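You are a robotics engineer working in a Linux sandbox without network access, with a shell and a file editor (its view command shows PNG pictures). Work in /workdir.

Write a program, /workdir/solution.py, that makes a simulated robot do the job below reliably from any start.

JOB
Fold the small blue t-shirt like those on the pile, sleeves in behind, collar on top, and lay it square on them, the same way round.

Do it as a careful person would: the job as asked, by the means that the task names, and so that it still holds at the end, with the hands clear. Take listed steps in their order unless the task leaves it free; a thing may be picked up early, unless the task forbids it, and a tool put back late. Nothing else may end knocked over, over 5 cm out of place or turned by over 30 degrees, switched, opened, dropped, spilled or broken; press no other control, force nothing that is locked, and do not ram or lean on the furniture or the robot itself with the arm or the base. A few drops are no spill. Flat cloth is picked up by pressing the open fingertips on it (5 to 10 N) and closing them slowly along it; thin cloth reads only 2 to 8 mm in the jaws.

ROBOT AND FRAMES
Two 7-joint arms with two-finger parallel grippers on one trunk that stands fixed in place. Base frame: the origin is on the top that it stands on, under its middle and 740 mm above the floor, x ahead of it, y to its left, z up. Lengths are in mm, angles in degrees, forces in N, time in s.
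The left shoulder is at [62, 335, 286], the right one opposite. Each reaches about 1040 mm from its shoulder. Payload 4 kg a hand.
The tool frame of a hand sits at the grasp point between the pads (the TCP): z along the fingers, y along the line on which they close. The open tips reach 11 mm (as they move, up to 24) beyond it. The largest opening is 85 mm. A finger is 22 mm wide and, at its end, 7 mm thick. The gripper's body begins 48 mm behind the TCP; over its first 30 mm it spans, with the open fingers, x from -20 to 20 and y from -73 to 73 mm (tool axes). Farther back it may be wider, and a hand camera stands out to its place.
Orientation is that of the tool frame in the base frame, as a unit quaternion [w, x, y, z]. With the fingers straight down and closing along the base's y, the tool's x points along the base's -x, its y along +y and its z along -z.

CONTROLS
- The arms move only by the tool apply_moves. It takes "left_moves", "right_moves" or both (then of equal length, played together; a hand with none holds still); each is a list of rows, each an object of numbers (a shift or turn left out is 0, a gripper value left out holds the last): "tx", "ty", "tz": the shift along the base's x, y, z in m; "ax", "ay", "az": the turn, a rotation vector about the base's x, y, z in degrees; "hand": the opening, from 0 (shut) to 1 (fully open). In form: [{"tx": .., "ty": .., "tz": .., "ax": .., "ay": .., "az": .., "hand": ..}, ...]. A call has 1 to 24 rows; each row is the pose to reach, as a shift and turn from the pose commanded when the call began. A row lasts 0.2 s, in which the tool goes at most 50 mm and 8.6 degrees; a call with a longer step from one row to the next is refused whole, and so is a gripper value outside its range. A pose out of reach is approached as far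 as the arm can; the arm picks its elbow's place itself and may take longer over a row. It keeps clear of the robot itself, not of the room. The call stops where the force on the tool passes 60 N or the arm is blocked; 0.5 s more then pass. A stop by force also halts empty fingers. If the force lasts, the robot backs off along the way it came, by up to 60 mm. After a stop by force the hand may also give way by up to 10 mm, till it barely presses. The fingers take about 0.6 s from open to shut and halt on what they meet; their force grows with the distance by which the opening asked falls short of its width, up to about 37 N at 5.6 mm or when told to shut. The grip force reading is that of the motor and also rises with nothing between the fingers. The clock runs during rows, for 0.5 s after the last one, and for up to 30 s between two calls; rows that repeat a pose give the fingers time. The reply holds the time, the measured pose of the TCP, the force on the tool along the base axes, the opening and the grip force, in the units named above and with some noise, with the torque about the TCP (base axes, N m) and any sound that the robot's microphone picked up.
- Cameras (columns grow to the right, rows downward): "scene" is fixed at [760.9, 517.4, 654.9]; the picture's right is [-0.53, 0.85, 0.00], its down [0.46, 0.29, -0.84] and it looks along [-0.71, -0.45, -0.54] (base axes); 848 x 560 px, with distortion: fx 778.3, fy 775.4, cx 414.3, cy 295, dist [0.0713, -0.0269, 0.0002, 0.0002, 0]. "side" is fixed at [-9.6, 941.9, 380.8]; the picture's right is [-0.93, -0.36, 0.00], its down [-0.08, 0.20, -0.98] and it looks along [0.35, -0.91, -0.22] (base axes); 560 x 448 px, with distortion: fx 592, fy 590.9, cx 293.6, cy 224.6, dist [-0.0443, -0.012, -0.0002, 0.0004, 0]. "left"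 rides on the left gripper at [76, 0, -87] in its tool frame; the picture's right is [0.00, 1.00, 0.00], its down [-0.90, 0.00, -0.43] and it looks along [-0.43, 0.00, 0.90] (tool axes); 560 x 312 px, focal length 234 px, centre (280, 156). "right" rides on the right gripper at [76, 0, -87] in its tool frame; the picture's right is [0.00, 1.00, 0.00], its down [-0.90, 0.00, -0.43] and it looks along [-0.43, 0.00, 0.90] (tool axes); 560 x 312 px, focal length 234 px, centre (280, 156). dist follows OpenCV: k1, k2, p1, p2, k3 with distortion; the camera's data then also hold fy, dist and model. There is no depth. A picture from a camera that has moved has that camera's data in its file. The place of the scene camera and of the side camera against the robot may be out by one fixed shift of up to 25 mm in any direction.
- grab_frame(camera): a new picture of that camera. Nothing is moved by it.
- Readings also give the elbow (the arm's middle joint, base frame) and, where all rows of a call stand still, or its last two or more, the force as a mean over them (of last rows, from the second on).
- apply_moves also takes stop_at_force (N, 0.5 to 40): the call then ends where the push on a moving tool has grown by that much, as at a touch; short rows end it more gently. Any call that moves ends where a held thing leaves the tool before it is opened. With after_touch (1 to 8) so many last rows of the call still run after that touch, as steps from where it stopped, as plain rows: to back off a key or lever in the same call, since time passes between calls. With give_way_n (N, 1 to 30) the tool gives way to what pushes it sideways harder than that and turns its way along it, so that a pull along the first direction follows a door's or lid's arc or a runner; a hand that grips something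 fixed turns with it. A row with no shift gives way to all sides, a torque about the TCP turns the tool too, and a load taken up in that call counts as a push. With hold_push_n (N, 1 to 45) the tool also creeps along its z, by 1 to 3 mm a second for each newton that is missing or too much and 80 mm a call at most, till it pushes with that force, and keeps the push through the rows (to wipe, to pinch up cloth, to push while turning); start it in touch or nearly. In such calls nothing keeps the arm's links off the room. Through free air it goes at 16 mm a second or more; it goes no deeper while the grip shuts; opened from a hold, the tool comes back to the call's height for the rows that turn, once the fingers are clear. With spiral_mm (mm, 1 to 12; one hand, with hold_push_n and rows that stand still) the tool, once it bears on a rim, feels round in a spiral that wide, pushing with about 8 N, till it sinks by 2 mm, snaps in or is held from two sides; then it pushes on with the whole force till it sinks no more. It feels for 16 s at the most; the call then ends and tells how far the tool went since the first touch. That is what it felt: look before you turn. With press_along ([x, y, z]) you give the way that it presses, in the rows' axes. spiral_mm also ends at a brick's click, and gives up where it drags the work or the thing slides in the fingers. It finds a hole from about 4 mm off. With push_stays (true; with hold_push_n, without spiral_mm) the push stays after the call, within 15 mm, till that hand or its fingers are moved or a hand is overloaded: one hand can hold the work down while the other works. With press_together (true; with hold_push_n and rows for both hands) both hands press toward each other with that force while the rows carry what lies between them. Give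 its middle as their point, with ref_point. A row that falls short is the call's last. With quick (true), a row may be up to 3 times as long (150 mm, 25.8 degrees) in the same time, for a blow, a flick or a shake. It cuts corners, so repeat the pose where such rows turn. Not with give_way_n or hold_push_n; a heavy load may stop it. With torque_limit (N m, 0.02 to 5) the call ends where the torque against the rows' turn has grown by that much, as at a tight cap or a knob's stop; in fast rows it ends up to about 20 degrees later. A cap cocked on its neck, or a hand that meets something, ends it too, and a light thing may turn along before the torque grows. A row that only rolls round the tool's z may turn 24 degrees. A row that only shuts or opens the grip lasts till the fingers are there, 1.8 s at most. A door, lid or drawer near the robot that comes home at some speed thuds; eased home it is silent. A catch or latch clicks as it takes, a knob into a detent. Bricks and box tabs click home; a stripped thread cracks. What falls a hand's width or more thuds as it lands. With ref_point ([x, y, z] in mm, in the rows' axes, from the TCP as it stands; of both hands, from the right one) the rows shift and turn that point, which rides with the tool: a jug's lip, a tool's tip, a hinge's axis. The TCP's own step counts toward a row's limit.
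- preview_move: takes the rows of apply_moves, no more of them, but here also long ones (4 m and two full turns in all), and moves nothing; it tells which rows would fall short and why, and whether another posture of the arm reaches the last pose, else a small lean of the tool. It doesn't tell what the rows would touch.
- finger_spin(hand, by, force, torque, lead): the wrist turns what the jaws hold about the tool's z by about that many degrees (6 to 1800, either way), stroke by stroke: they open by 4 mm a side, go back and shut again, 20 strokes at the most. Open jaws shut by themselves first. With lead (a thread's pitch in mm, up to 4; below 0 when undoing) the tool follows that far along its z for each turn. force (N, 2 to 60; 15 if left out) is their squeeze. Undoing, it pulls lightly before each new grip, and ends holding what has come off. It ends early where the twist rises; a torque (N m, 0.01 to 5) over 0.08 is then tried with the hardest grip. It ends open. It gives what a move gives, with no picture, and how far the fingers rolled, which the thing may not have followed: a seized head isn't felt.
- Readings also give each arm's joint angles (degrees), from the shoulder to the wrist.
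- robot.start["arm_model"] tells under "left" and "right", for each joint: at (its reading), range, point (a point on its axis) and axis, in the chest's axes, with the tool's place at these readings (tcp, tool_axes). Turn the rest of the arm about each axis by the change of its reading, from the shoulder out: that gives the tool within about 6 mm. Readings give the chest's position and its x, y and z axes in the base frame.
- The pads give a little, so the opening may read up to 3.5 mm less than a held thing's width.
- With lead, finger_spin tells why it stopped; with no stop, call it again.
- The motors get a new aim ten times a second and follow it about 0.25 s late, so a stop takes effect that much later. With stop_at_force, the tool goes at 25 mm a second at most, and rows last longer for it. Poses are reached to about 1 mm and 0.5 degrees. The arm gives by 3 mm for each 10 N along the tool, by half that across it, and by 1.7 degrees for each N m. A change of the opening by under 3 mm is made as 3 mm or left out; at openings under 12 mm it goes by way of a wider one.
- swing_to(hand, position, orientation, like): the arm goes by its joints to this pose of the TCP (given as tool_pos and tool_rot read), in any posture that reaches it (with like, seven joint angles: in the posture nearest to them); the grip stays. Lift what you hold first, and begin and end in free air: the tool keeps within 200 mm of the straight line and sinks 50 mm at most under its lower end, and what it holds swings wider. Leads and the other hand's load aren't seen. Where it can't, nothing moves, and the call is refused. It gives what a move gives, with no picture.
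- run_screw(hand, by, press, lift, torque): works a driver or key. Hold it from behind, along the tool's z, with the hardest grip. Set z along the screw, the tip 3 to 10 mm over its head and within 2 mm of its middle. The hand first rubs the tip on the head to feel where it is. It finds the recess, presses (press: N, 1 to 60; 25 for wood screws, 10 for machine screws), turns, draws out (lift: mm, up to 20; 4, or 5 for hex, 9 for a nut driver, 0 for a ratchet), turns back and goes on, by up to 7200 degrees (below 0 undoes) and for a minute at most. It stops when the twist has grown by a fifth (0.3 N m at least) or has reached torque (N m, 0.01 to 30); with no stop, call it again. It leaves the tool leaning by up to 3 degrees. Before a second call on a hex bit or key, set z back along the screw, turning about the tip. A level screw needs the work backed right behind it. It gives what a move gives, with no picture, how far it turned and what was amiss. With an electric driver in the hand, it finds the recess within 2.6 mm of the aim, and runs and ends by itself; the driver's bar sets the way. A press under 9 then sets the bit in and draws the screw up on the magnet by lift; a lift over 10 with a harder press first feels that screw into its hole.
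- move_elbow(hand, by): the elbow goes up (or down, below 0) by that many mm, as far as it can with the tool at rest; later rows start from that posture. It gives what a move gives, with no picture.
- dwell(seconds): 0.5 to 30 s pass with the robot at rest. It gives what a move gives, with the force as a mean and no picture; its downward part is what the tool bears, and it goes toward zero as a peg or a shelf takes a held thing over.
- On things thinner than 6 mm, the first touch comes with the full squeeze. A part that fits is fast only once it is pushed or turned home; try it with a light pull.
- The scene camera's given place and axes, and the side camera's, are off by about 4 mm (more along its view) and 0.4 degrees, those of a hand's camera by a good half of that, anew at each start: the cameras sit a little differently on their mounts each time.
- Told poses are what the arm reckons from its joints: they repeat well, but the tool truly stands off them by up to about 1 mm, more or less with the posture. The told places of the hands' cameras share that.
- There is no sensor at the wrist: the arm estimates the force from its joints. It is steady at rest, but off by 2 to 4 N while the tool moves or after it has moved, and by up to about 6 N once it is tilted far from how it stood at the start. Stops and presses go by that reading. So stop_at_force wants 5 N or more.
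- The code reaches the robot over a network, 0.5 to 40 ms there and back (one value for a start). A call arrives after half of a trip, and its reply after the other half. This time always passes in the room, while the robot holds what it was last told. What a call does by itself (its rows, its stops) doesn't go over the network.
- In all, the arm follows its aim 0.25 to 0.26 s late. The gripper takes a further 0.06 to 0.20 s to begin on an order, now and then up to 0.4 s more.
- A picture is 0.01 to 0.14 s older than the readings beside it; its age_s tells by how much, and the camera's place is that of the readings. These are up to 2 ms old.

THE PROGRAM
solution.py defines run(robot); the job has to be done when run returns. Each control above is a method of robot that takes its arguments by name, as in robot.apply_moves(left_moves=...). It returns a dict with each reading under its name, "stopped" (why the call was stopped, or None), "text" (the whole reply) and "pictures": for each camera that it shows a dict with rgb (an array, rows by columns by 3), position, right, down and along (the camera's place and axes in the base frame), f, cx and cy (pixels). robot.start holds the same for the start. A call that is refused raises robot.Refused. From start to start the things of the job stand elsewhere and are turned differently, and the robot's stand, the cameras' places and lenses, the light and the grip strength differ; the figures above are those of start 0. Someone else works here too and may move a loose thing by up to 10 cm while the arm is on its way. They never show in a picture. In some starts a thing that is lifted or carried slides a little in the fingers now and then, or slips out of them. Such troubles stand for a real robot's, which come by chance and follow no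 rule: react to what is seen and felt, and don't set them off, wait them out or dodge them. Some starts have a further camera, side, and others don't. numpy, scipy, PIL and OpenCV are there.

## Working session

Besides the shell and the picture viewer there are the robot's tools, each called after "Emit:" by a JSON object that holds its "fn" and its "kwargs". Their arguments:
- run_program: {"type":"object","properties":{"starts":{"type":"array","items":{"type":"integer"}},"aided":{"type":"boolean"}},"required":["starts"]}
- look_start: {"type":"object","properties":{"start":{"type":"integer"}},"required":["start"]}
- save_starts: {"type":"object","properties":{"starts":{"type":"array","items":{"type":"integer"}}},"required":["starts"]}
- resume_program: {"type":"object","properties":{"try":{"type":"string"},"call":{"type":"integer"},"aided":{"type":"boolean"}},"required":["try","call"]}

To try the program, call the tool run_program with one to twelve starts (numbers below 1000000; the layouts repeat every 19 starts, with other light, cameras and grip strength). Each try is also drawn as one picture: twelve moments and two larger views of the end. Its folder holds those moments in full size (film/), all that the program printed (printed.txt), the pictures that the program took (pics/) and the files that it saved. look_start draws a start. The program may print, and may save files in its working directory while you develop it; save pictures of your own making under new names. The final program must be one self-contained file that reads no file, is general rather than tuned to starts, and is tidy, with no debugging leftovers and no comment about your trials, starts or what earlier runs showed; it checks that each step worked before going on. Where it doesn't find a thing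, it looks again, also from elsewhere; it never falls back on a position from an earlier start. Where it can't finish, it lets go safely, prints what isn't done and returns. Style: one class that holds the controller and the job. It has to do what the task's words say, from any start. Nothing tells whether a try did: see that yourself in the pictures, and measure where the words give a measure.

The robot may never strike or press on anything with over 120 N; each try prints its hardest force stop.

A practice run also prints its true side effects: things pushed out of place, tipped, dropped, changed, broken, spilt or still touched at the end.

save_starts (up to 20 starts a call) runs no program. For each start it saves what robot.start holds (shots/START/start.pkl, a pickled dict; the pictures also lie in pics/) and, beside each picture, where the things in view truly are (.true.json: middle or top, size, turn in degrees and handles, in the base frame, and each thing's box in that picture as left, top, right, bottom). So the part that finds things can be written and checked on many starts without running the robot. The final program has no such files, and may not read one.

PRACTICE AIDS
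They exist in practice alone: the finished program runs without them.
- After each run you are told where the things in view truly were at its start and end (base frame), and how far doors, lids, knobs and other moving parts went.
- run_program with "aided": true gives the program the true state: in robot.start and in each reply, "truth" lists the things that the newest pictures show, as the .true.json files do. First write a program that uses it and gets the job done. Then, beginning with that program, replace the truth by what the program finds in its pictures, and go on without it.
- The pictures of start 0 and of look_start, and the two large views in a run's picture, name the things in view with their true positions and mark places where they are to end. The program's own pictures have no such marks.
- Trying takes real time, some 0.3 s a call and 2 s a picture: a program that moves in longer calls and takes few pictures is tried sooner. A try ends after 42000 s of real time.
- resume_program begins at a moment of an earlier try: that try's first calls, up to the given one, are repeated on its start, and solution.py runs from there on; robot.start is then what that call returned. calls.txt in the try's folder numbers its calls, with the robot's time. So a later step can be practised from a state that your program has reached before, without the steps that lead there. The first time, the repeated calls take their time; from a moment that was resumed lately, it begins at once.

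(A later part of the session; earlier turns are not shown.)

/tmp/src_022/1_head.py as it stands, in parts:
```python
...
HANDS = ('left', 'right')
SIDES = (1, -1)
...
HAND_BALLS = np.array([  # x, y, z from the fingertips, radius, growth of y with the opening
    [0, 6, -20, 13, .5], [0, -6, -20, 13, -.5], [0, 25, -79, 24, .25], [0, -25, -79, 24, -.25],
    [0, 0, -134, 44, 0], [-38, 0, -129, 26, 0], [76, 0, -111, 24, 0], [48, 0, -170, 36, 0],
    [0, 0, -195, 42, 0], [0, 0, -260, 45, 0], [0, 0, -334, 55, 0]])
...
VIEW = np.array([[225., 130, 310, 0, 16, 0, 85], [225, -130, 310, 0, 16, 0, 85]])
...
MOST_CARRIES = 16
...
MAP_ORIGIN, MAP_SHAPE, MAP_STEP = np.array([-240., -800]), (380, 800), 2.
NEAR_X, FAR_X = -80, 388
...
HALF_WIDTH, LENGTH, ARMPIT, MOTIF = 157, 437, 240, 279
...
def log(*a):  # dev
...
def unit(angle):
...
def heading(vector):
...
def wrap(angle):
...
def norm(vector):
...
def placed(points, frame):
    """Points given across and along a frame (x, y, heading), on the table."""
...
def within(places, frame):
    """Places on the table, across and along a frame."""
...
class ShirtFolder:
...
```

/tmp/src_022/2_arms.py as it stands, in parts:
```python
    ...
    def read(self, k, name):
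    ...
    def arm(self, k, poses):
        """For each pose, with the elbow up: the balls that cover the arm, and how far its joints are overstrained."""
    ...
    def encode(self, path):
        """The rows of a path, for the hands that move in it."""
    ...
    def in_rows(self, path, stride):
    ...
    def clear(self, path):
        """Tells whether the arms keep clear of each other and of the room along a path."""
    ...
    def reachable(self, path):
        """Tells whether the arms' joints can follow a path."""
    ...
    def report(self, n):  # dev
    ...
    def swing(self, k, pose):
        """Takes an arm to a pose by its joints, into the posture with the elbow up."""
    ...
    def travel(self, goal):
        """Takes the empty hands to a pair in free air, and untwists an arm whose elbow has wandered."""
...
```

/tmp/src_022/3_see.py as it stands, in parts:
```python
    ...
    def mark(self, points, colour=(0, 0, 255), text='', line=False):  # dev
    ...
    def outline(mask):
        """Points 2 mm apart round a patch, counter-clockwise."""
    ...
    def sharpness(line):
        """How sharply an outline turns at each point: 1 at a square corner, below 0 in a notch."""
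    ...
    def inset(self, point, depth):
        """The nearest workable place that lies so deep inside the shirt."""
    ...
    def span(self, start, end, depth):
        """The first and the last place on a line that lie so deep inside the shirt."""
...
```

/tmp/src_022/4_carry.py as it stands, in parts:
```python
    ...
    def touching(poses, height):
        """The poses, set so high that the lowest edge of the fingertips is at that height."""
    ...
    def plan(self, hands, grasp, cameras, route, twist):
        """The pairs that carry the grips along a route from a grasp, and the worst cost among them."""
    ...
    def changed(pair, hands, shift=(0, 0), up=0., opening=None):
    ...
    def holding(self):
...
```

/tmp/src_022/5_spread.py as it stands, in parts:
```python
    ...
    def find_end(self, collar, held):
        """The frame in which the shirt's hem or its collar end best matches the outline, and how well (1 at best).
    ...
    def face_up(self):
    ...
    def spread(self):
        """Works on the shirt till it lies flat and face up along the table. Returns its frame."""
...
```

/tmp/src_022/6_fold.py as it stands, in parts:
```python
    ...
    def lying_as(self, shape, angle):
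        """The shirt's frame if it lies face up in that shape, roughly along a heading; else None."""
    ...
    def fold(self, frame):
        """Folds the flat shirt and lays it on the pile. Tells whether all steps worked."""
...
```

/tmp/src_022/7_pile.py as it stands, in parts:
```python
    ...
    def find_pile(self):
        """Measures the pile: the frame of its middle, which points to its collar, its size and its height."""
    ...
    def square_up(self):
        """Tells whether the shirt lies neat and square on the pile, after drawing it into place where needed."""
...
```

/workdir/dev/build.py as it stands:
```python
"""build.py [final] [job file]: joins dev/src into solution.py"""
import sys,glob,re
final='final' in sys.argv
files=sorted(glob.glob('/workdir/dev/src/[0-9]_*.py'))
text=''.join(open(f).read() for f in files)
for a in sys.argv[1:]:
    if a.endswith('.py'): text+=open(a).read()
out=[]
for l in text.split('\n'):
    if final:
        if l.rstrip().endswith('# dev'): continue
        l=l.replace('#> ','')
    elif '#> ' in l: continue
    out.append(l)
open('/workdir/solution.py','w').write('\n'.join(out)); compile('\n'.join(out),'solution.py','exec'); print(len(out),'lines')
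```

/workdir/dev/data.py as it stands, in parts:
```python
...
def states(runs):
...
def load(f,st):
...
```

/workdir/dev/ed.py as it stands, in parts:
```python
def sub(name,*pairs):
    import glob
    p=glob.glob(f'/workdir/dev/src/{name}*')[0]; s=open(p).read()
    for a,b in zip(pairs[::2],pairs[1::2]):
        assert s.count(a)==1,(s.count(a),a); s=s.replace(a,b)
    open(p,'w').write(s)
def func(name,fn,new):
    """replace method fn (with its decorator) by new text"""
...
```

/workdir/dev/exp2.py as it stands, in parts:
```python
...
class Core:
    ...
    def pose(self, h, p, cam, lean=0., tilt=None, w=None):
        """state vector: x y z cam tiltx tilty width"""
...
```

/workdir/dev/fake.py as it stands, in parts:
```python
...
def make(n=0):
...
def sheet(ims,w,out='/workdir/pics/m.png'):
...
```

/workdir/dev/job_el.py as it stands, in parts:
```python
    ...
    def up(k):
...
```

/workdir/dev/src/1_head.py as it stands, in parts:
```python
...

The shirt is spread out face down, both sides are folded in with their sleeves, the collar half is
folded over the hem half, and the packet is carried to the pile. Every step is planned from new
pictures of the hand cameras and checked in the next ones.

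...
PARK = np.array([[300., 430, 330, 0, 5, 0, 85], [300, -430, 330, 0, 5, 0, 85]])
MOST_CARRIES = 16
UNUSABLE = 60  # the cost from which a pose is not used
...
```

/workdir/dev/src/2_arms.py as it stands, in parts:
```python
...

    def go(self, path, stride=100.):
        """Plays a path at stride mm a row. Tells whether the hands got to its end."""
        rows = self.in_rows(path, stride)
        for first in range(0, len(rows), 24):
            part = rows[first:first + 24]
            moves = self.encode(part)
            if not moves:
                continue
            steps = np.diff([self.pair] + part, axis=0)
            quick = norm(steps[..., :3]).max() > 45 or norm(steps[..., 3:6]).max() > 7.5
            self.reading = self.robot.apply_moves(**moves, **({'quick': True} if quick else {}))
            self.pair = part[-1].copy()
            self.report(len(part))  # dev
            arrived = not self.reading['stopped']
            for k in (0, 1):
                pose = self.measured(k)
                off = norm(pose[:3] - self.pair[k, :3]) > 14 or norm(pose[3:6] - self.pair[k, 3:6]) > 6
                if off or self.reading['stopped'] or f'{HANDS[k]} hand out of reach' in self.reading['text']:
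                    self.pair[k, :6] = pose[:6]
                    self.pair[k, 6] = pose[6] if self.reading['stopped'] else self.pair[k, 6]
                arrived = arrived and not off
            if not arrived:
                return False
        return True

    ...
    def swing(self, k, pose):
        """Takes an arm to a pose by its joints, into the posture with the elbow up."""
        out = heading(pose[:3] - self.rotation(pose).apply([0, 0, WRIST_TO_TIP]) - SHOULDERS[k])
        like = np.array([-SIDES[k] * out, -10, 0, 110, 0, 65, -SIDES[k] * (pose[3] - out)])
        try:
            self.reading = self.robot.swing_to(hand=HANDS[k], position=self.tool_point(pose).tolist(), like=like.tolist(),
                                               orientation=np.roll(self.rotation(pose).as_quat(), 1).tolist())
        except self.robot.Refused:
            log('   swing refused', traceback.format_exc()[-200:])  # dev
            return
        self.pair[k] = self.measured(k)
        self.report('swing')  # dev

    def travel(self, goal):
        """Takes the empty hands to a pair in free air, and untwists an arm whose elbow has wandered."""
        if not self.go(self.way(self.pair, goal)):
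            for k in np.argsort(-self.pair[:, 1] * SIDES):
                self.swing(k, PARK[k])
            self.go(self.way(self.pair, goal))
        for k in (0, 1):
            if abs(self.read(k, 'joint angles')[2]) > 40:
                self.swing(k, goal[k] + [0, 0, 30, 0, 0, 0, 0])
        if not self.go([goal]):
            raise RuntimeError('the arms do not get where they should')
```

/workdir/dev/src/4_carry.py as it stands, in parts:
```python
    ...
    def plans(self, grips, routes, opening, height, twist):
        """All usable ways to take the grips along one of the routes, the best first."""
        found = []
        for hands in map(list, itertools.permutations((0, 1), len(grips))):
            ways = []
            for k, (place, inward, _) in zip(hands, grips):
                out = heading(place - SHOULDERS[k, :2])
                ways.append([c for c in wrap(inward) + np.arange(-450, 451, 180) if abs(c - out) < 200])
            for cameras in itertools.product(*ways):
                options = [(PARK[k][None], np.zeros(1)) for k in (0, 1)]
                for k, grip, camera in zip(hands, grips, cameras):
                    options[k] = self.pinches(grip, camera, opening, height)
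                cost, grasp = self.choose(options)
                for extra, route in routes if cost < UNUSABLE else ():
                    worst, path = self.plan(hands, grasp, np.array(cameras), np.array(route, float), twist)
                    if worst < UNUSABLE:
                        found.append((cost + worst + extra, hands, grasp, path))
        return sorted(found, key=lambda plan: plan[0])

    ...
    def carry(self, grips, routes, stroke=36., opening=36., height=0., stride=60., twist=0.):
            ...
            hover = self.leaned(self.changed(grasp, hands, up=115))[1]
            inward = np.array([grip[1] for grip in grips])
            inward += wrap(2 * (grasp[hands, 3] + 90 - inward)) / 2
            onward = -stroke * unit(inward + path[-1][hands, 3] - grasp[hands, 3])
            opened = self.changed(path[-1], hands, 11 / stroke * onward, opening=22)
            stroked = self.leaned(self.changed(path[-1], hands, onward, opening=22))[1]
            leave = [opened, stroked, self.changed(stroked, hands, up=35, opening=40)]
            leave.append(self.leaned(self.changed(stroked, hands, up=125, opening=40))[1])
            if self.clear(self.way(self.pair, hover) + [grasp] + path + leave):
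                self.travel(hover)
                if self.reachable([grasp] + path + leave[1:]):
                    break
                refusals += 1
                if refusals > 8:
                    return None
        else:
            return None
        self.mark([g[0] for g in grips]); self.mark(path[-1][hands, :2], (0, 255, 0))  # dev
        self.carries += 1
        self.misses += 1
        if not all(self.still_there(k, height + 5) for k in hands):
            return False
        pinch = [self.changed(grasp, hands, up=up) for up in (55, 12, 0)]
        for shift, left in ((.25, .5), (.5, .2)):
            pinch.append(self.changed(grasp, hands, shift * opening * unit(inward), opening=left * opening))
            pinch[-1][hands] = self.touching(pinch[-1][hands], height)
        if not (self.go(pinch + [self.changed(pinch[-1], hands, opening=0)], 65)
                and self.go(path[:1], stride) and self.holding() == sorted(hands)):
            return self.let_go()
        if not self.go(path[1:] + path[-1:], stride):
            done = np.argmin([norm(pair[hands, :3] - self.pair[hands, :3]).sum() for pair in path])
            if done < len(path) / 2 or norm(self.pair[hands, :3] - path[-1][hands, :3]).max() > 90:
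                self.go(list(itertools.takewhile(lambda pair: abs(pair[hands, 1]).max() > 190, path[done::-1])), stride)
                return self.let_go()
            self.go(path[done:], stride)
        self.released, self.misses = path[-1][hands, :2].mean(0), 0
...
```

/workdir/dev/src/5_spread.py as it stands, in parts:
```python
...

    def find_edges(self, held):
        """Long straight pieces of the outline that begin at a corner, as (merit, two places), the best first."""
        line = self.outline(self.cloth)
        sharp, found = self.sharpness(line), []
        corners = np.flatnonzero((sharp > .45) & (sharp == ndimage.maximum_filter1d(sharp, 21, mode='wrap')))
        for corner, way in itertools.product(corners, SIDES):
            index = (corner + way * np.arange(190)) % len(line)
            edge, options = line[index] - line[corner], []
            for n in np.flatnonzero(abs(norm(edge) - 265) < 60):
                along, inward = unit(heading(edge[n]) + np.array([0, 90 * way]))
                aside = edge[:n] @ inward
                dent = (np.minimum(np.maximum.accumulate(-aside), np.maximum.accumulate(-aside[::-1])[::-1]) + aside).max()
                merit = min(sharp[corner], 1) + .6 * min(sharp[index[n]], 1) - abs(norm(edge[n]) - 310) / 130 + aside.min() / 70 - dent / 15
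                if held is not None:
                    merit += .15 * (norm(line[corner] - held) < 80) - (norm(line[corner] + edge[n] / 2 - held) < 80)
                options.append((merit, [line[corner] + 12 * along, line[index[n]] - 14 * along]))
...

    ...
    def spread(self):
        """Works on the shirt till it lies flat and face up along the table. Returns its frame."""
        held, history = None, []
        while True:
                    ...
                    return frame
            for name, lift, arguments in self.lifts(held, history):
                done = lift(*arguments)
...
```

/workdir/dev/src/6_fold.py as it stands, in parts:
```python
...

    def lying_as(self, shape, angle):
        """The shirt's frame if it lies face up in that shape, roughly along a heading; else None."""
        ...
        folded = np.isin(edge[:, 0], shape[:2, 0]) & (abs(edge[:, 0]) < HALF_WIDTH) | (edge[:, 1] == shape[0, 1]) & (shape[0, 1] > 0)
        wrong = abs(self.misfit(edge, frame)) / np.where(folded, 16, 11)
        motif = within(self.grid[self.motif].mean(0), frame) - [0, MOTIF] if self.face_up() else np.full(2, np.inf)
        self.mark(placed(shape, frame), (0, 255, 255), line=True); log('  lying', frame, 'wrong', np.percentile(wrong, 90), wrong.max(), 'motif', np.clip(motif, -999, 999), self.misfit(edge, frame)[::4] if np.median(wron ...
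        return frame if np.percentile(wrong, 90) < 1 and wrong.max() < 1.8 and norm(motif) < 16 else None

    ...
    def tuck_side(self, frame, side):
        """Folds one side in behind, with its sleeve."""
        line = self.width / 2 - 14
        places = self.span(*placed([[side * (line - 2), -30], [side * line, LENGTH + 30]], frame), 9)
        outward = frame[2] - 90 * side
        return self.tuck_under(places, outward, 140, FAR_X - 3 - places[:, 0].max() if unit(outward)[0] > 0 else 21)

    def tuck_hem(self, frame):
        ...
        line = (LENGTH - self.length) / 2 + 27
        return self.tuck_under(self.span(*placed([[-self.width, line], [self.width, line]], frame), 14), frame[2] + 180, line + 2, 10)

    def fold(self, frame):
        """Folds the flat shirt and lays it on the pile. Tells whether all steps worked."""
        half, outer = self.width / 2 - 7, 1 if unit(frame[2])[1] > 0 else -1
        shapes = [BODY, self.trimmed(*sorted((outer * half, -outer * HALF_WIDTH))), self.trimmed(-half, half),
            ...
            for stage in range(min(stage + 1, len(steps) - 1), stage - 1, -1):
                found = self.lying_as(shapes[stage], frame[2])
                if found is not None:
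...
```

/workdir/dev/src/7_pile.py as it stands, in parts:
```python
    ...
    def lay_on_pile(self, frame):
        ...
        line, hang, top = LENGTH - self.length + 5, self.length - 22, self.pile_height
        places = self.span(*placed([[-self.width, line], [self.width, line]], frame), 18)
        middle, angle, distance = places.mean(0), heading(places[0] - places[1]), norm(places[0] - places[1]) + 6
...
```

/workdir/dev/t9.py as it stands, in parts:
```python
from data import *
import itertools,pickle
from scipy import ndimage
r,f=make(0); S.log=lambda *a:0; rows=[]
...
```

```bash
cd /workdir/dev; cat > /tmp/e1.py <<'E'
import sys; sys.path.insert(0,'/workdir/dev')
from ed import *
sub('1','''The shirt is spread out face down, both sides are folded in with their sleeves, the collar half is
folded over the hem half, and the packet is carried to the pile. Every step is planned from new
pictures of the hand cameras and checked in the next ones.''',
'''The shirt is lifted and laid out till it lies flat and face up. Its sides, with their sleeves, and its
hem are tucked in behind, and the last fold is made as it is carried to the pile. Every step is planned
from new pictures of the hand cameras and checked in the next ones; a poor fold is begun anew.''',
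'MOST_CARRIES = 16','ELBOW_LIMIT = -185  # the elbows stay ahead of this x, clear of what stands behind the robot\nMOST_CARRIES = 60')
sub('2','''        rows = self.in_rows(path, stride)
        for first in range(0, len(rows), 24):
            part = rows[first:first + 24]
            moves = self.encode(part)''','''        rows = self.in_rows(path, stride)
        while rows:
            count = self.safe_rows(rows[:24])
            part, rows = rows[:count], rows[count:]
            moves = self.encode(part)''',
'''    def go(self, path, stride=100.):''','''    def raise_elbow(self, k):
        with contextlib.suppress(self.robot.Refused):
            self.reading = self.robot.move_elbow(hand=HANDS[k], by=150)
            self.report('elbow')  # dev

    def safe_rows(self, rows):
        """How many of the rows can be played before an elbow could have wandered too far back."""
        steps = np.diff([self.pair] + rows, axis=0)
        drift = np.cumsum(norm(steps[..., :2]) / 3 + norm(steps[..., 3:6]), axis=0)
        for k in (0, 1):
            if drift[-1, k] > 40 and self.read(k, 'elbow')[0] < ELBOW_LIMIT + 90 and self.pair[k, 2] > 30:
                self.raise_elbow(k)
        leeway = [max(self.read(k, 'elbow')[0] - ELBOW_LIMIT, 60) for k in (0, 1)]
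        return max(1, (drift < leeway).all(1).sum())

    def go(self, path, stride=100.):''',
'''        like = np.array([-SIDES[k] * out, -10, 0, 110, 0, 65, -SIDES[k] * (pose[3] - out)])
''','''        like = np.array([-SIDES[k] * out, -10, 0, 110, 0, 65, -SIDES[k] * (pose[3] - out)])
        for _ in range(2):
            if self.read(k, 'elbow')[2] < min(self.arm(k, self.pair[k][None])[0][0, len(HAND_BALLS) + 3, 2] - 20, 660):
                self.raise_elbow(k)
''',
"[2]) > 40:\n                self.swing(k, goal","[2]) > 44:\n                self.swing(k, goal")
sub('1','import itertools\n','import contextlib\nimport itertools\n')
sub('4','return sorted(found, key=lambda plan: plan[0])','return sorted(found, key=lambda plan: self.chance.normal(plan[0], 2 * self.misses))',
'''            if self.clear(self.way(self.pair, hover) + [grasp] + path + leave):
                self.travel(hover)
                if self.reachable([grasp] + path + leave[1:]):''','''            pinch = [self.changed(grasp, hands, up=up) for up in (55, 12, 0)]
            if self.clear(self.way(self.pair, hover) + pinch + path + leave):
                self.travel(hover)
                if self.reachable(pinch[::2] + path + leave[1:]):''',
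'''        pinch = [self.changed(grasp, hands, up=up) for up in (55, 12, 0)]
        for shift, left in ((.25, .5), (.5, .2)):
            pinch.append(self.changed(grasp, hands, shift * opening * unit(inward), opening=left * opening))
            pinch[-1][hands] = self.touching(pinch[-1][hands], height)
        if not (self.go(pinch + [self.changed(pinch[-1], hands, opening=0)], 65)
                and self.go(path[:1], stride) and self.holding() == sorted(hands)):''',
'''        for shift, left in ((.34, .4), (.5, 0)):
            pinch.append(self.changed(grasp, hands, shift * opening * unit(inward), opening=left * opening))
            pinch[-1][hands] = self.touching(pinch[-1][hands], height)
        if not (self.go(pinch, 65) and self.go(path[:1], stride) and self.holding() == sorted(hands)):''')
func('5','find_edges','''
    def stitching(self, line):
        """For each point of an outline and each distance inside it: how much darker it is there than to both sides."""
        inward = unit(heading(np.roll(line, -8, 0) - np.roll(line, 8, 0)) + 90)
        shade = self.mosaic(self.pictures, 'shade', line[:, None] + inward[:, None] * np.arange(6., 26)[:, None], 5)
        shade = ndimage.uniform_filter1d(np.nan_to_num(shade), 15, axis=0, mode='wrap')
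        return np.minimum(shade[:, :-8], shade[:, 8:]) - shade[:, 4:-4]

    def find_edges(self, held):
        """Long pieces of the outline that begin at a corner, as (merit, two places, outward heading), the best first.

        A piece counts for more where it is straight, ends at a second corner or shows the hem's stitching.
        """
        line = self.outline(self.cloth)
        sharp, stitching, found = self.sharpness(line), self.stitching(line), []
        corners = np.flatnonzero((sharp > .45) & (sharp == ndimage.maximum_filter1d(sharp, 21, mode='wrap')))
        for corner, way in itertools.product(corners, SIDES):
            index = (corner + way * np.arange(190)) % len(line)
            edge, options = line[index] - line[corner], []
            for n in np.flatnonzero(abs(norm(edge) - 265) < 60):
                along, inward = unit(heading(edge[n]) + np.array([0, 90 * way]))
                aside, second = edge[:n] @ inward, min(sharp[index[n]], 1)
                dent = (np.minimum(np.maximum.accumulate(-aside), np.maximum.accumulate(-aside[::-1])[::-1]) + aside).max()
                merit = min(sharp[corner], 1) + .6 * second + aside.min() / 70 - dent / (60 if second > .6 else 15)
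                if second > .45 and np.median(stitching[index[10:n - 10]], axis=0).max() > .03:
                    merit += .6 + second
                else:
                    merit -= abs(norm(edge[n]) - 310) / 130
                if held is not None:
                    merit += .15 * (norm(line[corner] - held) < 80) - 2 * (norm(line[corner] + edge[n] / 2 - held) < 80)
                options.append((merit, [line[corner] + 12 * along, line[index[n]] - 14 * along], heading(-inward)))
            if options:
                merit, places, outward = max(options, key=lambda option: option[0])
                found.append((merit, [self.inset(place, 8) for place in places], outward))
        return sorted(found, key=lambda option: self.chance.normal(-option[0], .2 * self.misses))
''')
func('5','lifts','''
    def lifts(self, held, history, areas):
        """The ways to go on spreading the shirt, the most promising first, as (name, method, arguments).

        Both hands are used for as long as the areas that the shirt has covered keep growing.
        """
        stalled = np.argmax(np.array(areas[::-1]) + 1500 * np.arange(len(areas)))
        hopeful = stalled < np.interp(areas[-1], [70000, 85000, 115000, 125000], [0, 2, 3, 7])
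        if self.misses < 4 and (hopeful or history[-1:] == ['tip']):
            ends = [(*self.find_end(collar, held), collar) for collar in (False, True)]
            log('  ends', *[x for e in ends for x in e[:2]])  # dev
            (hem_match, hem, _), (top_match, top, _) = ends
            if min(hem_match, top_match) > .55 and abs(wrap(hem[2] - top[2])) < 15:
                whole_hem = within(hem[:2], top)[1] < 12 or history[-1:] == ['shoulders']
                order = [0, 1] if self.face_up() and whole_hem and history[-2:] != ['hem'] * 2 else [1, 0]
            else:
                order = np.argsort([-hem_match, -top_match - .1])
            edges = self.find_edges(held)
            for match, frame, collar in (ends[i] for i in order):
                if match > (.6 if edges and edges[0][0] > 1.9 else .45):
                    yield 'shoulders' if collar else 'hem', self.lift_by_end, (collar, frame)
            for merit, places, outward in edges:
                log('  edge', merit, *places)  # dev
                if merit > .3 - .25 * (hopeful or history[-2:] == ['tip'] * 2):
                    face_down = outward + 180 * (not self.face_up()) if areas[-1] > 90000 else None
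                    yield 'edge', self.lift_by_two, (places, 230, face_down)
        yield 'tip', self.lift_by_tip, (held,)
''')
sub('5','held, history = None, []','held, history, areas = None, [], []',
'''            for name, lift, arguments in self.lifts(held, history):''','''            areas = areas * (history[-1:] != ['tip']) + [self.cloth.sum() * MAP_STEP ** 2]
            for name, lift, arguments in self.lifts(held, history, areas):''')
sub('6','def lying_as(self, shape, angle):','def lying_as(self, shape, angle, slack=1.):',
'/ np.where(folded, 16, 11)','/ np.where(folded, 16, 11) / slack','norm(motif) < 16 else','norm(motif) < 18 * slack else',
'''        line = self.width / 2 - 14
        places = self.span(*placed([[side * (line - 2), -30], [side * line, LENGTH + 30]], frame), 9)''',
'''        places = self.span(*placed([[side * (self.width / 2 - 20), -30], [side * (self.width / 2 - 32), LENGTH + 30]], frame), 9)''',
'outward, 140, FAR_X','outward, 150, FAR_X','self.width / 2 - 7, 1 if','self.width / 2 - 14, 1 if',
'self.lying_as(shapes[stage], frame[2])','self.lying_as(shapes[stage], frame[2], 1.4)',
"frame), 14), frame[2] + 180","frame), 12), frame[2] + 180")
sub('7','places = self.span(*placed([[-self.width, line], [self.width, line]], frame), 18)','places = self.span(*placed([[side * (23 - self.width / 2), line] for side in SIDES], frame), 13)')
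E
python3 /tmp/e1.py; python3 build.py; cat > t11.py <<'E'
from data import *
r,f=make(0); S.log=lambda *a:0
f.width,f.length,f.pile_height,f.pile=189,229,42,np.array([164,920,180.])
ims=[]; last=None
for st in states(['021']):
    if st['n']==1: hist=[]; areas=[]; held=None
    load(f,st); shade=np.log(f.image.astype(np.float32).sum(2)+10)
    def mosaic(p,l,places,h):
        P=((places-[-130,-750])/1.5).astype(np.float32); return cv2.remap(shade,P[...,1],P[...,0],cv2.INTER_LINEAR)
    f.mosaic=mosaic; areas=areas*(hist[-1:]!=['tip'])+[st['area']]
    if 70000<st['area']<124000 and 'fold' not in (st['op'],st['prev']) and st['prev']!='tip':
        got=[]; f.lift_by_two=lambda p,*a:got.append(np.array(p)) or True; f.lift_by_tip=lambda h:got.append(np.zeros((0,2)))
        name,lift,a=next(f.lifts(held,hist,areas)); lift(*a)
        if name!=st['op'] or name=='edge':
            e=f.find_edges(held); f.mark(got[0],(255,0,255)); ims.append((f"{st['s']}:{st['n']} {name} {e[0][0] if e else -9:.2f}",f.image))
    hist.append(st['op']); held=st['released']
sheet(ims,320)
E
time python3 t11.py
```

```text
997 lines
real	0m36.748s
user	0m36.057s
sys	0m0.952s
```

View /workdir/pics/m.png

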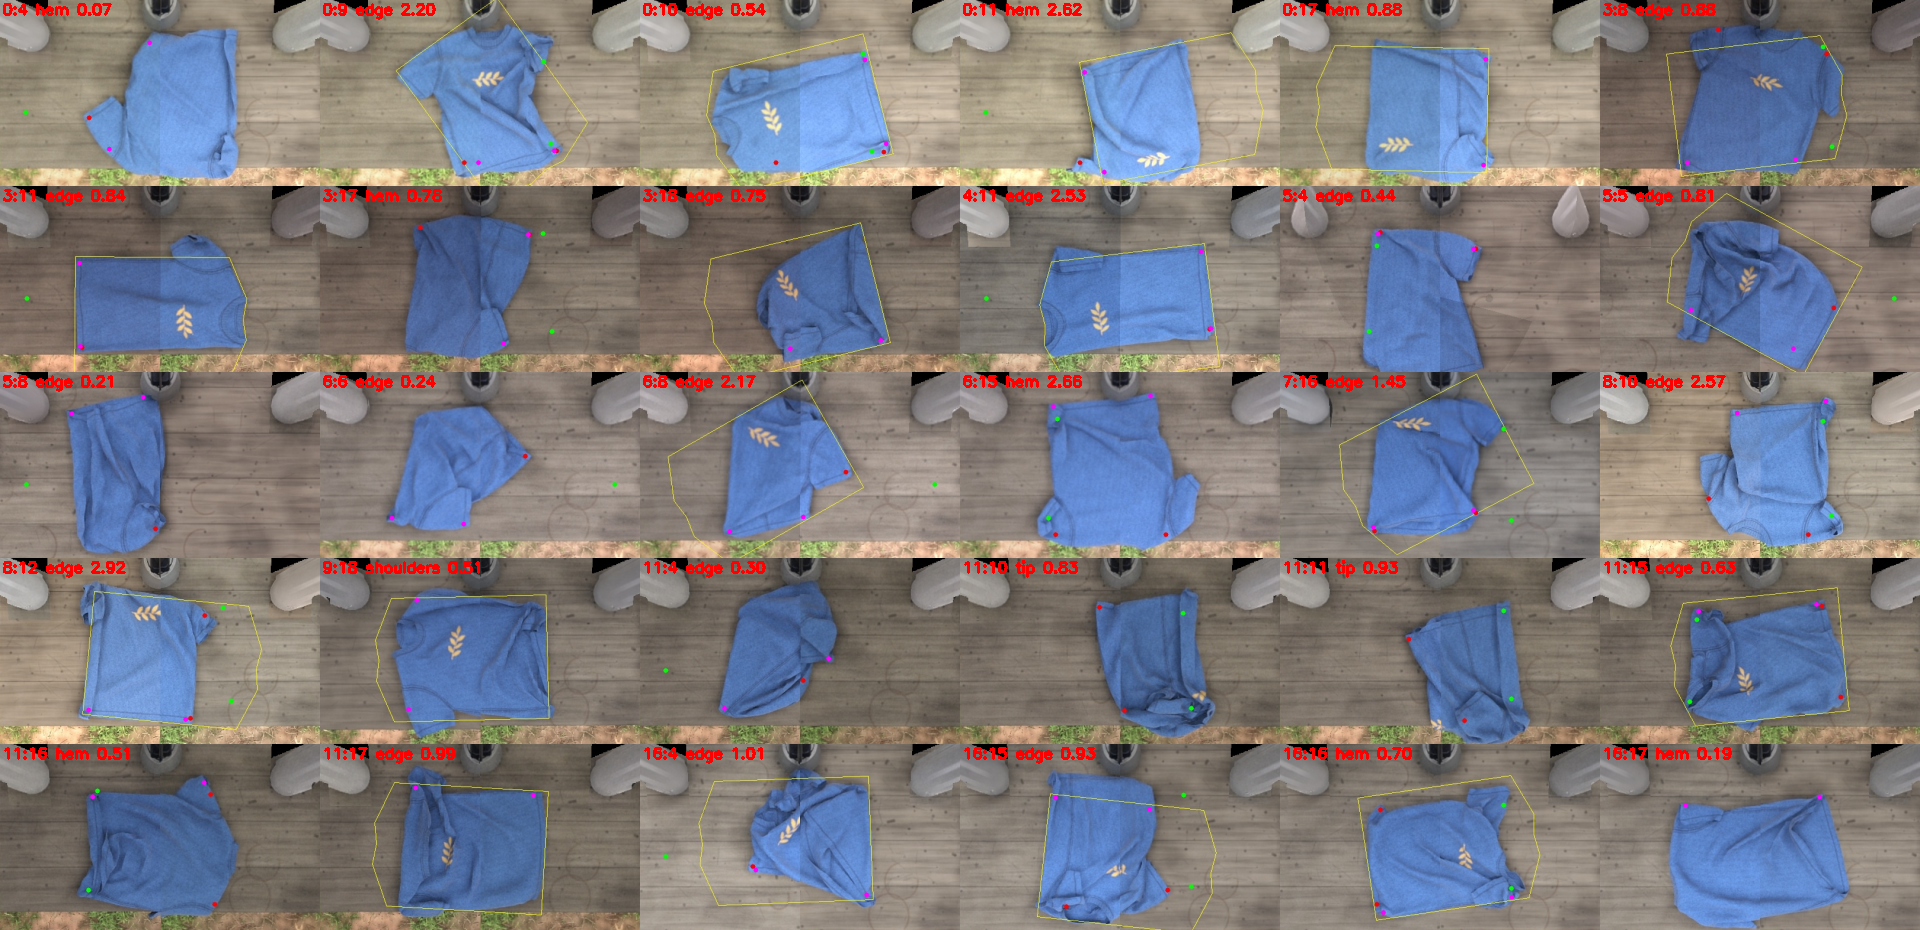

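```bash
cd /workdir/dev; cat > job_once.py <<'E'
def run(robot):
    f = ShirtFolder(robot); f.carries = MOST_CARRIES - 8
    try:
        f.find_pile(); log('RESULT', f.fold(f.spread()) and f.square_up()); f.travel(VIEW)
    except Exception: log(traceback.format_exc()); print(traceback.format_exc()[-300:])
E
python3 build.py job_once.py; cat > lg.sh <<'E'
cd /workdir; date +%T; for f in runs/$1*/log.txt; do echo $f; grep -E "^(OP|LOOK|  lying|  LET|ONPILE|  off|PILE|RESULT|Trace|[A-Za-z]*Error|  carry|   preview|     !)|stopped" $f | sed 's/, /,/g' | cut -c1-230; grep -c "rows elbow" $f; done
E
for s in 1 2 9 7; do grep -B1 -A3 "^LOOK" ../runs/021_start$s/log.txt | grep ^LOOK | sed -n '7,11p' | cut -c1-50; done; head -5 ../runs/021_start1/calls.txt
```

```text
1002 lines
LOOK 7 area 129188 motif 1256 clock 232.7
LOOK 8 area 121400 motif 1236 clock 262.9
LOOK 9 area 136716 motif 1308 clock 293.9
LOOK 10 area 108644 motif 1356 clock 315.9
LOOK 11 area 79052 motif 1308 clock 336.5
LOOK 7 area 97480 motif 0 clock 261.9
LOOK 8 area 117556 motif 1284 clock 298.6
LOOK 9 area 130948 motif 1452 clock 340.5
LOOK 10 area 129936 motif 1368 clock 373.3
LOOK 11 area 132924 motif 1480 clock 409.3
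LOOK 7 area 133372 motif 1356 clock 215.5
LOOK 8 area 138092 motif 1392 clock 248.4
LOOK 9 area 108420 motif 1428 clock 273.3
LOOK 10 area 76776 motif 1380 clock 299.1
LOOK 11 area 57972 motif 1360 clock 331.2
LOOK 7 area 141808 motif 1312 clock 204.8
LOOK 8 area 108076 motif 1352 clock 223.9
LOOK 9 area 80348 motif 1276 clock 242.8
LOOK 10 area 58052 motif 1272 clock 267.7
LOOK 11 area 49216 motif 1200 clock 320.7
1 4.0 s apply_moves
2 4.0 s grab_frame
3 4.1 s grab_frame
4 5.1 s apply_moves
5 5.1 s grab_frame
```

Emit:
{"fn": "resume_program", "kwargs": {"try": "012_start14", "call": 89, "aided": true}}

```text
start 14: the program ran to its end; ended at 345 s after 101 calls; force stops 0; side effects: none; picture: runs/023_start14/film.png
truly, at the start (base frame, mm): small blue t-shirt middle [144.0, -153.0, 26.0], its own corners (two of the hem, then the upper outer ends) [[159.0, -165.0, 1.0], [142.0, -100.0, 1.0], [130.0, -60.0, 5.0], [188.0, -242.0, 1.0]], the middle of its top edge [174.0, -42.0, 1.0], 24% lying open; folded old t-shirt middle [136.0, -520.0, 31.0], turned -89.0 degrees; folded old t-shirt middle [135.0, -528.0, 10.0], turned -91.0 degrees
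truly, at the end (base frame, mm): small blue t-shirt middle [166.0, -526.0, 55.0], its own corners (two of the hem, then the upper outer ends) [[254.0, -438.0, 35.0], [96.0, -595.0, 68.0], [236.0, -525.0, 43.0], [225.0, -456.0, 68.0]], the middle of its top edge [262.0, -529.0, 14.0], 28% lying open
```

```bash
cd /workdir/dev; bash lg.sh 023; python3 row.py 023 10
```

```text
23:20:12
runs/023_start14/log.txt
     ! right hand out of reach,approached as far as the arm can: row 1
PILE [134,-521] 2.11 33.77 190.78 232.61
     ! left hand out of reach,approached as far as the arm can: row 1
LOOK 1 area 140916 motif 1452 clock 192.4
  lying [217,178,-86] wrong 0.2 0.36 motif [-2,0] [0,2,1,1,1,0,0,0,1,1,1,2,1,0,1,1,3,1,2,3,1,1,3,0,1,0,2,1,1,0,1,1]
  carry [[292.0,175.0],[313.0,-235.0]] plans [(0.2,[0,1]),(0.2,[0,1]),(0.2,[0,1]),(0.2,[0,1])] took 0.29
OP fold 0 True
LOOK 2 area 104860 motif 1480 clock 212.8
  lying [305,187,-88] wrong 0.24 0.38 motif [-10,-1] [3,3,2,-1,-2,-2,-1,-4,0,1,-1,-4,-3,-6,-2,0,-1,3,0,-3,2,-1,-3,-1,-2,-3,-2,-1,0,0,1,0,-1,0]
  carry [[231.0,173.0],[256.0,-232.0]] plans [(2.2,[0,1]),(2.2,[0,1])] took 0.2
OP fold 1 True
     ! right hand out of reach,approached as far as the arm can: row 1
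LOOK 3 area 71756 motif 1416 clock 234.3
  lying [282,189,-88] wrong 0.27 0.49 motif [3,0] [2,1,-1,-3,-4,3,11,8,5,4,3,2,1,0,1,0,3,2,5,-4,-1,1,-2,1,0,1,2,1,2,1,2,3,2,1,0,-1]
  carry [[356.0,62.0],[214.0,57.0]] plans [(0.2,[0,1]),(0.2,[1,0]),(2.9,[0,1]),(2.9,[1,0]),(3.0,[0,1]),(3.2,[1,0])] took 0.6
     ! right hand out of reach,approached as far as the arm can: row 1
OP fold 2 True
     ! right hand out of reach,approached as far as the arm can: row 1
LOOK 4 area 52252 motif 1448 clock 264.4
  lying [276,228,-87] wrong 0.52 0.89 motif [4,0] [-14,-6,-1,4,7,3,16,15,5,3,1,1,0,0,2,0,0,2,-2,2,1,0,1,2,16,9,7,-1]
PILE [134,-522] 1.44 37.05 191.09 230.31
  carry [[359.0,20.0],[214.0,13.0]] plans [(16.6,[0,1]),(19.3,[0,1]),(23.3,[0,1]),(24.8,[0,1]),(29.8,[0,1]),(31.6,[0,1])] took 6.66
     ! right hand out of reach,approached as far as the arm can: row 1
     ! right hand out of reach,approached as far as the arm can: row 1
   preview 24 left hand would fall short: row 22,23 (row 22: the arm would meet the robot's body; short by 4.0 mm and 4.0 degrees; no clear posture reaches the last pose from here)
OP fold 3 True
     ! left hand out of reach,approached as far as the arm can: row 1 (row 1: the arm would meet the other arm; short by 24.0 mm and 7.0 degrees)
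     ! right hand out of reach,approached as far as the arm can: row 1
LOOK 5 area 37872 motif 1364 clock 334.6
ONPILE [5,46] 5.56 size [21,-16] [-8,-5,-2,-2,0,-2,0,0,0,4,-7,-17,-14,-8,-1,3,-1,1,5,11,15,18,14,0,-15,-24,-23,-31,-37,-33,-29,-20,-19,-17,-8,-1,2,3,3,2,0,0,-3,-2,-1,-2,0,2,-3]
RESULT False
     ! left hand out of reach,approached as far as the arm can: row 1
14
```

View /workdir/pics/m.png

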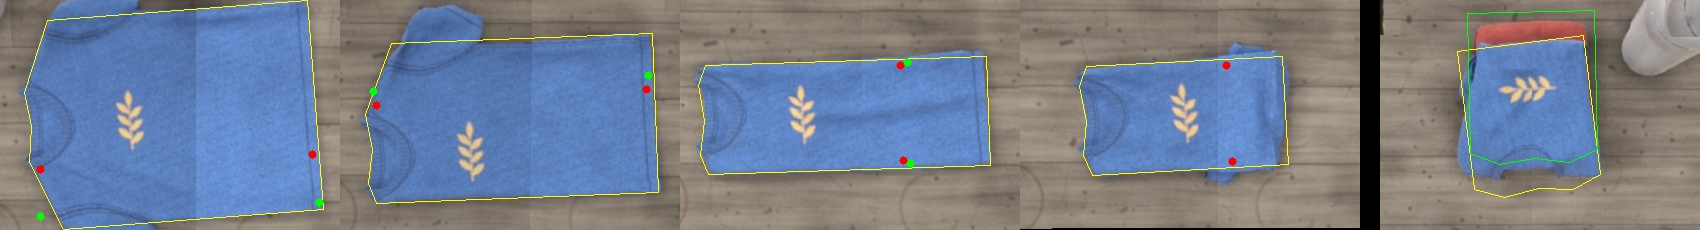

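```bash
cd /workdir/runs/023_start14; head -24 log.txt | cut -c1-190; echo ...; sed -n '/^LOOK 4/,$p' log.txt | sed -n '/  carry/,$p' | sed 's/, /,/g' | cut -c1-175
```

```text
  [168.4] rows 4 real 5 
      l [220, 500, 360, 0, 0, 0, 85] err [-1, 0, 0, 0] F [0, 2, -1] w 84.8 q [33, -26, 48, 103, 19, 94, 13] el [-88, 435, 665]
      r [220, -500, 360, 0, 0, 0, 85] err [-1, 0, 0, 0] F [-1, 0, 0] w 85.2 q [62, -44, 45, 103, 31, 108, -16] el [-67, -588, 593]
  [172.6] rows swing real 13 
      l [221, 500, 390, 0, 0, 0, 85] err [0, 0, 0, 0] F [-1, 0, -1] w 84.8 q [-44, -11, 2, 97, 1, 94, 46] el [-1, 278, 699]
      r [220, -500, 360, 0, 0, 0, 85] err [-1, 0, 0, 0] F [-1, 0, 0] w 85.2 q [62, -44, 45, 103, 31, 108, -16] el [-66, -587, 594]
  [175.3] rows elbow real 20 
      l [221, 500, 390, 0, 0, 0, 85] err [0, 0, 0, 0] F [-1, 0, -1] w 84.8 q [-44, -11, 2, 96, 1, 94, 46] el [-2, 278, 699]
      r [220, -500, 360, 0, 0, 0, 85] err [0, 0, 0, 0] F [-1, 0, -1] w 85.2 q [5, -17, 37, 103, 10, 90, 30] el [-56, -348, 690]
     ! right hand out of reach, approached as far as the arm can: row 1
  [178.2] rows swing real 26 
      l [221, 500, 390, 0, 0, 0, 85] err [0, 0, 0, 0] F [-1, 0, -1] w 84.8 q [-44, -11, 2, 96, 1, 94, 46] el [-2, 278, 699]
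      r [220, -500, 390, 0, 0, 0, 85] err [0, 0, 0, 0] F [1, 0, 0] w 85.2 q [-42, -11, 3, 96, 1, 95, 46] el [-2, -280, 699]
  [178.9] rows 1 real 28 
      l [220, 500, 360, 0, 0, 0, 85] err [0, -1, 1, 0] F [0, -1, 0] w 84.8 q [-44, -11, 2, 102, 0, 89, 46] el [-1, 279, 699]
      r [220, -500, 360, 0, 0, 0, 85] err [0, 1, 0, 0] F [2, -1, -1] w 85.2 q [-42, -12, 4, 102, 1, 89, 46] el [-5, -278, 698]
  [180.7] rows 2 real 35 
      l [300, 430, 330, 0, 5, 0, 85] err [-1, 0, 0, 0] F [0, 0, -1] w 84.8 q [-38, -11, -9, 108, -4, 79, 30] el [-7, 284, 699]
      r [142, -461, 330, 0, 16, 0, 85] err [0, 0, 0, 0] F [0, -1, 0] w 85.2 q [-47, -31, 21, 119, -4, 83, 66] el [-90, -179, 649]
  [182.4] rows 2 real 39 
      l [300, 430, 330, 0, 5, 0, 85] err [-1, 0, 0, 0] F [0, 0, -1] w 84.8 q [-38, -11, -9, 108, -4, 79, 30] el [-7, 285, 699]
      r [142, -581, 330, 0, 16, 0, 85] err [1, 1, 0, 0] F [2, 0, -1] w 85.2 q [-42, -13, 40, 109, -8, 79, 83] el [-11, -275, 697]
PILE [134, -521] 2.11 33.77 190.78 232.61
  [185.7] rows 5 real 51 
...
  carry [[359.0,20.0],[214.0,13.0]] plans [(16.6,[0,1]),(19.3,[0,1]),(23.3,[0,1]),(24.8,[0,1]),(29.8,[0,1]),(31.6,[0,1])] took 6.66
   gaps 19.09 -24.35 12.41
   gaps 13.34 -7.99 7.06
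   gaps 19.09 -21.04 12.41
   gaps 13.34 -4.75 7.06
   gaps 19.09 -18.1 12.41
   gaps 13.34 -4.07 7.06
   gaps 19.09 -14.03 12.41
   gaps 13.34 2.01 7.06
  [277.8] rows elbow real 852 
      l [300,430,330,0,5,0,85] err [0,0,0,0] F [-1,1,-2] w 85.2 q [17,-14,32,108,6,79,14] el [-36,366,694]
      r [139,-581,330,0,16,0,85] err [-1,0,0,0] F [1,0,-1] w 85.2 q [19,-46,51,109,27,89,29] el [-222,-436,580]
  [279.0] rows 3 real 855 
      l [314,327,277,-42,1,-1,70] err [0,-1,0,0] F [-1,1,0] w 70.0 q [29,-8,26,115,3,72,37] el [11,365,702]
      r [159,-433,277,-1,12,2,70] err [-1,0,-1,0] F [2,0,1] w 70.4 q [7,-42,28,128,14,79,13] el [-215,-372,602]
  [281.7] rows elbow real 860 
      l [314,327,277,-42,1,-1,70] err [0,-1,0,0] F [-1,1,-1] w 70.0 q [29,-8,26,115,3,72,37] el [11,365,702]
      r [159,-433,277,-1,12,2,70] err [-1,0,0,0] F [3,0,-1] w 70.4 q [-51,-28,12,128,-6,76,61] el [-70,-180,657]
     ! right hand out of reach,approached as far as the arm can: row 1
  [283.9] rows 4 real 865 
      l [332,190,206,-99,-5,-1,55] err [0,-1,0,0] F [1,0,0] w 55.2 q [39,8,18,114,-6,63,80] el [111,295,702]
      r [186,-235,207,-3,14,-6,55] err [0,0,0,0] F [3,-2,1] w 55.2 q [-46,-55,-36,137,-28,77,20] el [-183,-84,526]
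  [287.7] rows elbow real 872 
      l [332,190,206,-99,-5,-1,55] err [0,0,0,0] F [1,0,0] w 55.2 q [39,8,18,114,-6,63,80] el [111,296,702]
      r [186,-235,207,-3,14,-6,55] err [0,0,0,0] F [2,-2,1] w 55.2 q [-46,-54,-36,137,-28,76,19] el [-185,-89,529]
  [289.1] rows 2 real 875 
      l [341,122,170,-127,-8,-2,48] err [1,0,0,0] F [0,1,-1] w 48.0 q [36,18,6,109,-8,60,101] el [167,258,686]
      r [199,-136,172,-4,26,-2,48] err [-1,0,0,0] F [2,-2,1] w 47.2 q [-42,-74,-45,138,-49,79,9] el [-243,-62,400]
  [291.1] rows elbow real 879 
      l [341,122,170,-127,-8,-2,48] err [0,0,0,0] F [0,1,-1] w 48.0 q [36,18,6,109,-8,60,101] el [167,258,686]
      r [199,-136,172,-4,26,-2,48] err [-1,0,0,0] F [3,-1,0] w 47.2 q [-24,-50,-63,138,-35,52,-22] el [-239,-204,554]
  [293.8] rows 3 real 884 
      l [354,19,117,-169,-12,-2,40] err [0,-1,0,0] F [-1,0,-1] w 40.0 q [35,33,-7,96,-7,59,133] el [250,205,640]
      r [219,12,119,-5,29,-2,40] err [-1,0,0,0] F [2,-1,-1] w 40.4 q [-46,-43,-109,119,-21,37,-61] el [-153,-128,587]
  [296.6] rows elbow real 891 
      l [354,19,117,-169,-12,-2,40] err [0,0,0,0] F [-1,0,-1] w 40.0 q [35,33,-7,97,-7,58,133] el [249,206,641]
      r [219,12,119,-5,29,-2,40] err [0,-1,0,0] F [1,0,-1] w 40.4 q [-76,-26,-157,120,32,38,-114] el [-2,-154,664]
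     ! right hand out of reach,approached as far as the arm can: row 1
   swing refused  68,in call
           ~~~~~~~~~~~~^^
Refused: it found no way there; nothing moved

   preview 24 left hand would fall short: row 22,23 (row 22: the arm would meet the robot's body; short by 4.0 mm and 4.0 degrees; no clear posture reaches the last pose from 
   gaps 18.3 -4.48 58.31
   gaps 13.34 4.37 22.85
   swing refused  68,in call
           ~~~~~~~~~~~~^^
Refused: it found no way there; nothing moved

   hover wrong 13
   hover wrong 2
  [299.1] rows 5 real 956 
      l [358,0,3,-169,-12,-2,0] err [2,-1,7,0] F [-1,2,14] w 7.6 q [37,45,-6,98,-7,45,132] el [299,156,585]
      r [218,-8,5,-5,24,-2,0] err [0,3,5,0] F [2,2,13] w 6.4 q [-78,-40,-153,128,28,14,-113] el [-14,-67,606]
  [299.9] rows 1 real 988 
      l [363,1,16,-177,-10,-2,0] err [-1,0,-1,0] F [-2,1,0] w 6.4 q [37,44,-8,99,-4,44,137] el [296,162,591]
      r [213,-8,19,3,25,-2,0] err [1,0,0,0] F [4,0,0] w 6.0 q [-77,-39,-154,128,31,17,-108] el [-16,-76,613]
  [303.9] rows 14 real 1114 
      l [325,-140,297,-118,-13,-10,0] err [0,-1,0,0] F [-2,-1,-1] w 4.4 q [69,34,36,63,-35,92,81] el [154,109,631]
      r [255,-273,297,62,16,9,0] err [0,1,0,0] F [0,0,0] w 5.2 q [-60,53,-153,126,39,95,-33] el [210,-628,542]
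  [309.0] rows 21 real 1273 
      l [94,-447,65,-89,-29,-20,0] err [0,-1,0,0] F [-1,-2,0] w 4.0 q [81,71,27,37,-62,73,34] el [127,-63,420]
      r [98,-598,61,68,0,12,0] err [-1,0,0,0] F [1,2,6] w 4.8 q [-130,79,-99,123,64,93,74] el [-217,-635,372]
  [310.6] rows 5 real 1312 
      l [62,-448,190,-89,-69,-35,40] err [1,0,0,0] F [-2,1,-1] w 40.4 q [67,76,5,38,-83,85,48] el [227,-42,391]
      r [68,-586,186,68,0,12,40] err [-1,0,0,0] F [0,-1,-2] w 39.6 q [-138,66,-112,115,47,101,82] el [-233,-574,465]
OP fold 3 True
  [312.4] rows elbow real 1325 
      l [62,-448,190,-89,-69,-35,40] err [1,0,0,0] F [-2,1,-1] w 40.4 q [66,76,5,38,-83,85,48] el [228,-42,390]
      r [68,-586,186,68,0,12,40] err [-1,0,0,0] F [0,-2,-2] w 39.6 q [-146,40,-90,115,34,79,110] el [-168,-471,610]
  [313.6] rows 9 real 1329 
      l [181,-9,260,-44,-32,-17,65] err [-112,-415,-66,-42] F [-2,1,-2] w 45.2 q [65,77,4,37,-82,90,43] el [240,-38,382]
      r [104,-524,258,34,8,6,65] err [-32,-55,-64,30] F [0,-2,-3] w 44.8 q [-148,38,-91,116,32,78,107] el [-164,-457,619]
     ! left hand out of reach,approached as far as the arm can: row 1 (row 1: the arm would meet the other arm; short by 24.0 mm and 7.0 degrees)
  [315.9] rows elbow real 1334 
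      l [69,-424,194,-87,-73,-31,65] err [0,0,0,0] F [-2,1,-2] w 45.2 q [65,77,4,37,-82,90,43] el [240,-38,382]
      r [71,-580,194,64,1,11,65] err [0,0,0,0] F [1,-3,-1] w 44.8 q [-133,14,-52,116,9,67,140] el [-11,-395,695]
     ! right hand out of reach,approached as far as the arm can: row 1
  [322.4] rows swing real 1355 
      l [69,-424,194,-87,-73,-31,65] err [0,0,0,0] F [-2,1,-2] w 45.2 q [65,77,4,37,-82,90,43] el [240,-38,382]
      r [300,-430,330,0,5,0,45] err [0,0,0,0] F [1,-1,-1] w 44.8 q [-18,-11,6,108,-1,78,24] el [-20,-310,699]
  [327.6] rows swing real 1374 
      l [300,430,330,0,5,0,45] err [0,0,0,0] F [-1,0,-1] w 45.2 q [-14,-11,9,108,0,79,23] el [-19,316,699]
      r [300,-430,330,0,5,0,45] err [0,0,0,0] F [1,-1,-1] w 44.8 q [-18,-11,6,108,-1,78,24] el [-20,-310,699]
  [328.6] rows 2 real 1379 
      l [300,430,330,0,5,0,85] err [0,-1,0,0] F [-1,0,-1] w 85.2 q [-14,-11,9,108,0,79,23] el [-19,316,699]
      r [139,-462,330,0,16,0,85] err [0,1,0,0] F [2,-1,0] w 84.8 q [-20,-38,28,119,5,84,44] el [-183,-249,619]
  [329.6] rows 2 real 1384 
      l [300,430,330,0,5,0,85] err [0,-1,0,0] F [-2,0,-1] w 85.2 q [-14,-11,9,108,0,79,23] el [-19,316,699]
      r [139,-582,330,0,16,0,85] err [0,0,-1,0] F [1,0,0] w 84.8 q [-5,-27,57,108,8,79,59] el [-124,-323,664]
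  [333.9] rows swing real 1399 
      l [300,430,330,0,5,0,85] err [0,-1,0,0] F [-2,0,-1] w 85.2 q [-14,-11,9,108,0,79,23] el [-19,316,699]
      r [139,-581,360,0,16,0,85] err [0,0,0,0] F [1,0,1] w 84.8 q [-86,-9,6,103,-15,86,92] el [50,-266,702]
  [334.6] rows 1 real 1402 
      l [300,430,330,0,5,0,85] err [0,-1,0,0] F [-2,0,-1] w 85.2 q [-14,-11,9,108,0,79,23] el [-19,316,699]
      r [139,-582,330,0,16,0,85] err [0,0,0,0] F [1,-1,1] w 84.8 q [-85,-8,7,107,-15,82,94] el [50,-274,703]
LOOK 5 area 37872 motif 1364 clock 334.6
   truth ["{'name': 'small blue t-shirt','centre': [166.0,-526.0,55.0],'corners': [[269.0,-622.0,29.0],[265.0,-417.0,50.0],[68.0,-442.0,52.0],[73.0,-603.0,60.0]],'top_z': 83.0
ONPILE [5,46] 5.56 size [21,-16] [-8,-5,-2,-2,0,-2,0,0,0,4,-7,-17,-14,-8,-1,3,-1,1,5,11,15,18,14,0,-15,-24,-23,-31,-37,-33,-29,-20,-19,-17,-8,-1,2,3,3,2,0,0,-3,-2,-1,-2,0,2,-3
RESULT False
  [340.0] rows 5 real 1423 
      l [225,130,310,0,16,0,85] err [-1,0,-1,0] F [0,1,-2] w 85.2 q [-16,-29,-48,114,-14,72,-29] el [-141,282,652]
      r [225,-130,310,0,16,0,85] err [0,0,1,0] F [1,-2,-1] w 84.8 q [-48,-51,-41,114,-35,90,9] el [-167,-89,546]
  [343.3] rows elbow real 1433 
      l [225,130,310,0,16,0,85] err [0,0,0,0] F [0,1,-1] w 85.2 q [62,-13,-6,115,14,72,-71] el [20,416,696]
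      r [225,-130,310,0,16,0,85] err [0,0,1,0] F [1,-2,-1] w 84.8 q [-48,-51,-41,114,-35,90,9] el [-167,-89,546]
     ! left hand out of reach,approached as far as the arm can: row 1
  [344.3] rows swing real 1435 
      l [225,130,340,0,16,0,85] err [0,0,0,0] F [-1,1,-3] w 85.2 q [59,-14,-7,110,13,78,-68] el [13,419,694]
      r [225,-130,310,0,16,0,85] err [0,0,1,0] F [1,-2,-1] w 84.8 q [-48,-51,-41,114,-35,90,9] el [-167,-89,546]
  [345.0] rows 1 real 1437 
      l [225,130,310,0,16,0,85] err [-1,0,-1,0] F [-1,1,-1] w 85.2 q [58,-13,-9,115,14,72,-71] el [16,412,696]
      r [225,-130,310,0,16,0,85] err [0,0,1,0] F [1,-2,-1] w 84.8 q [-48,-51,-41,114,-35,90,9] el [-167,-89,546]
```

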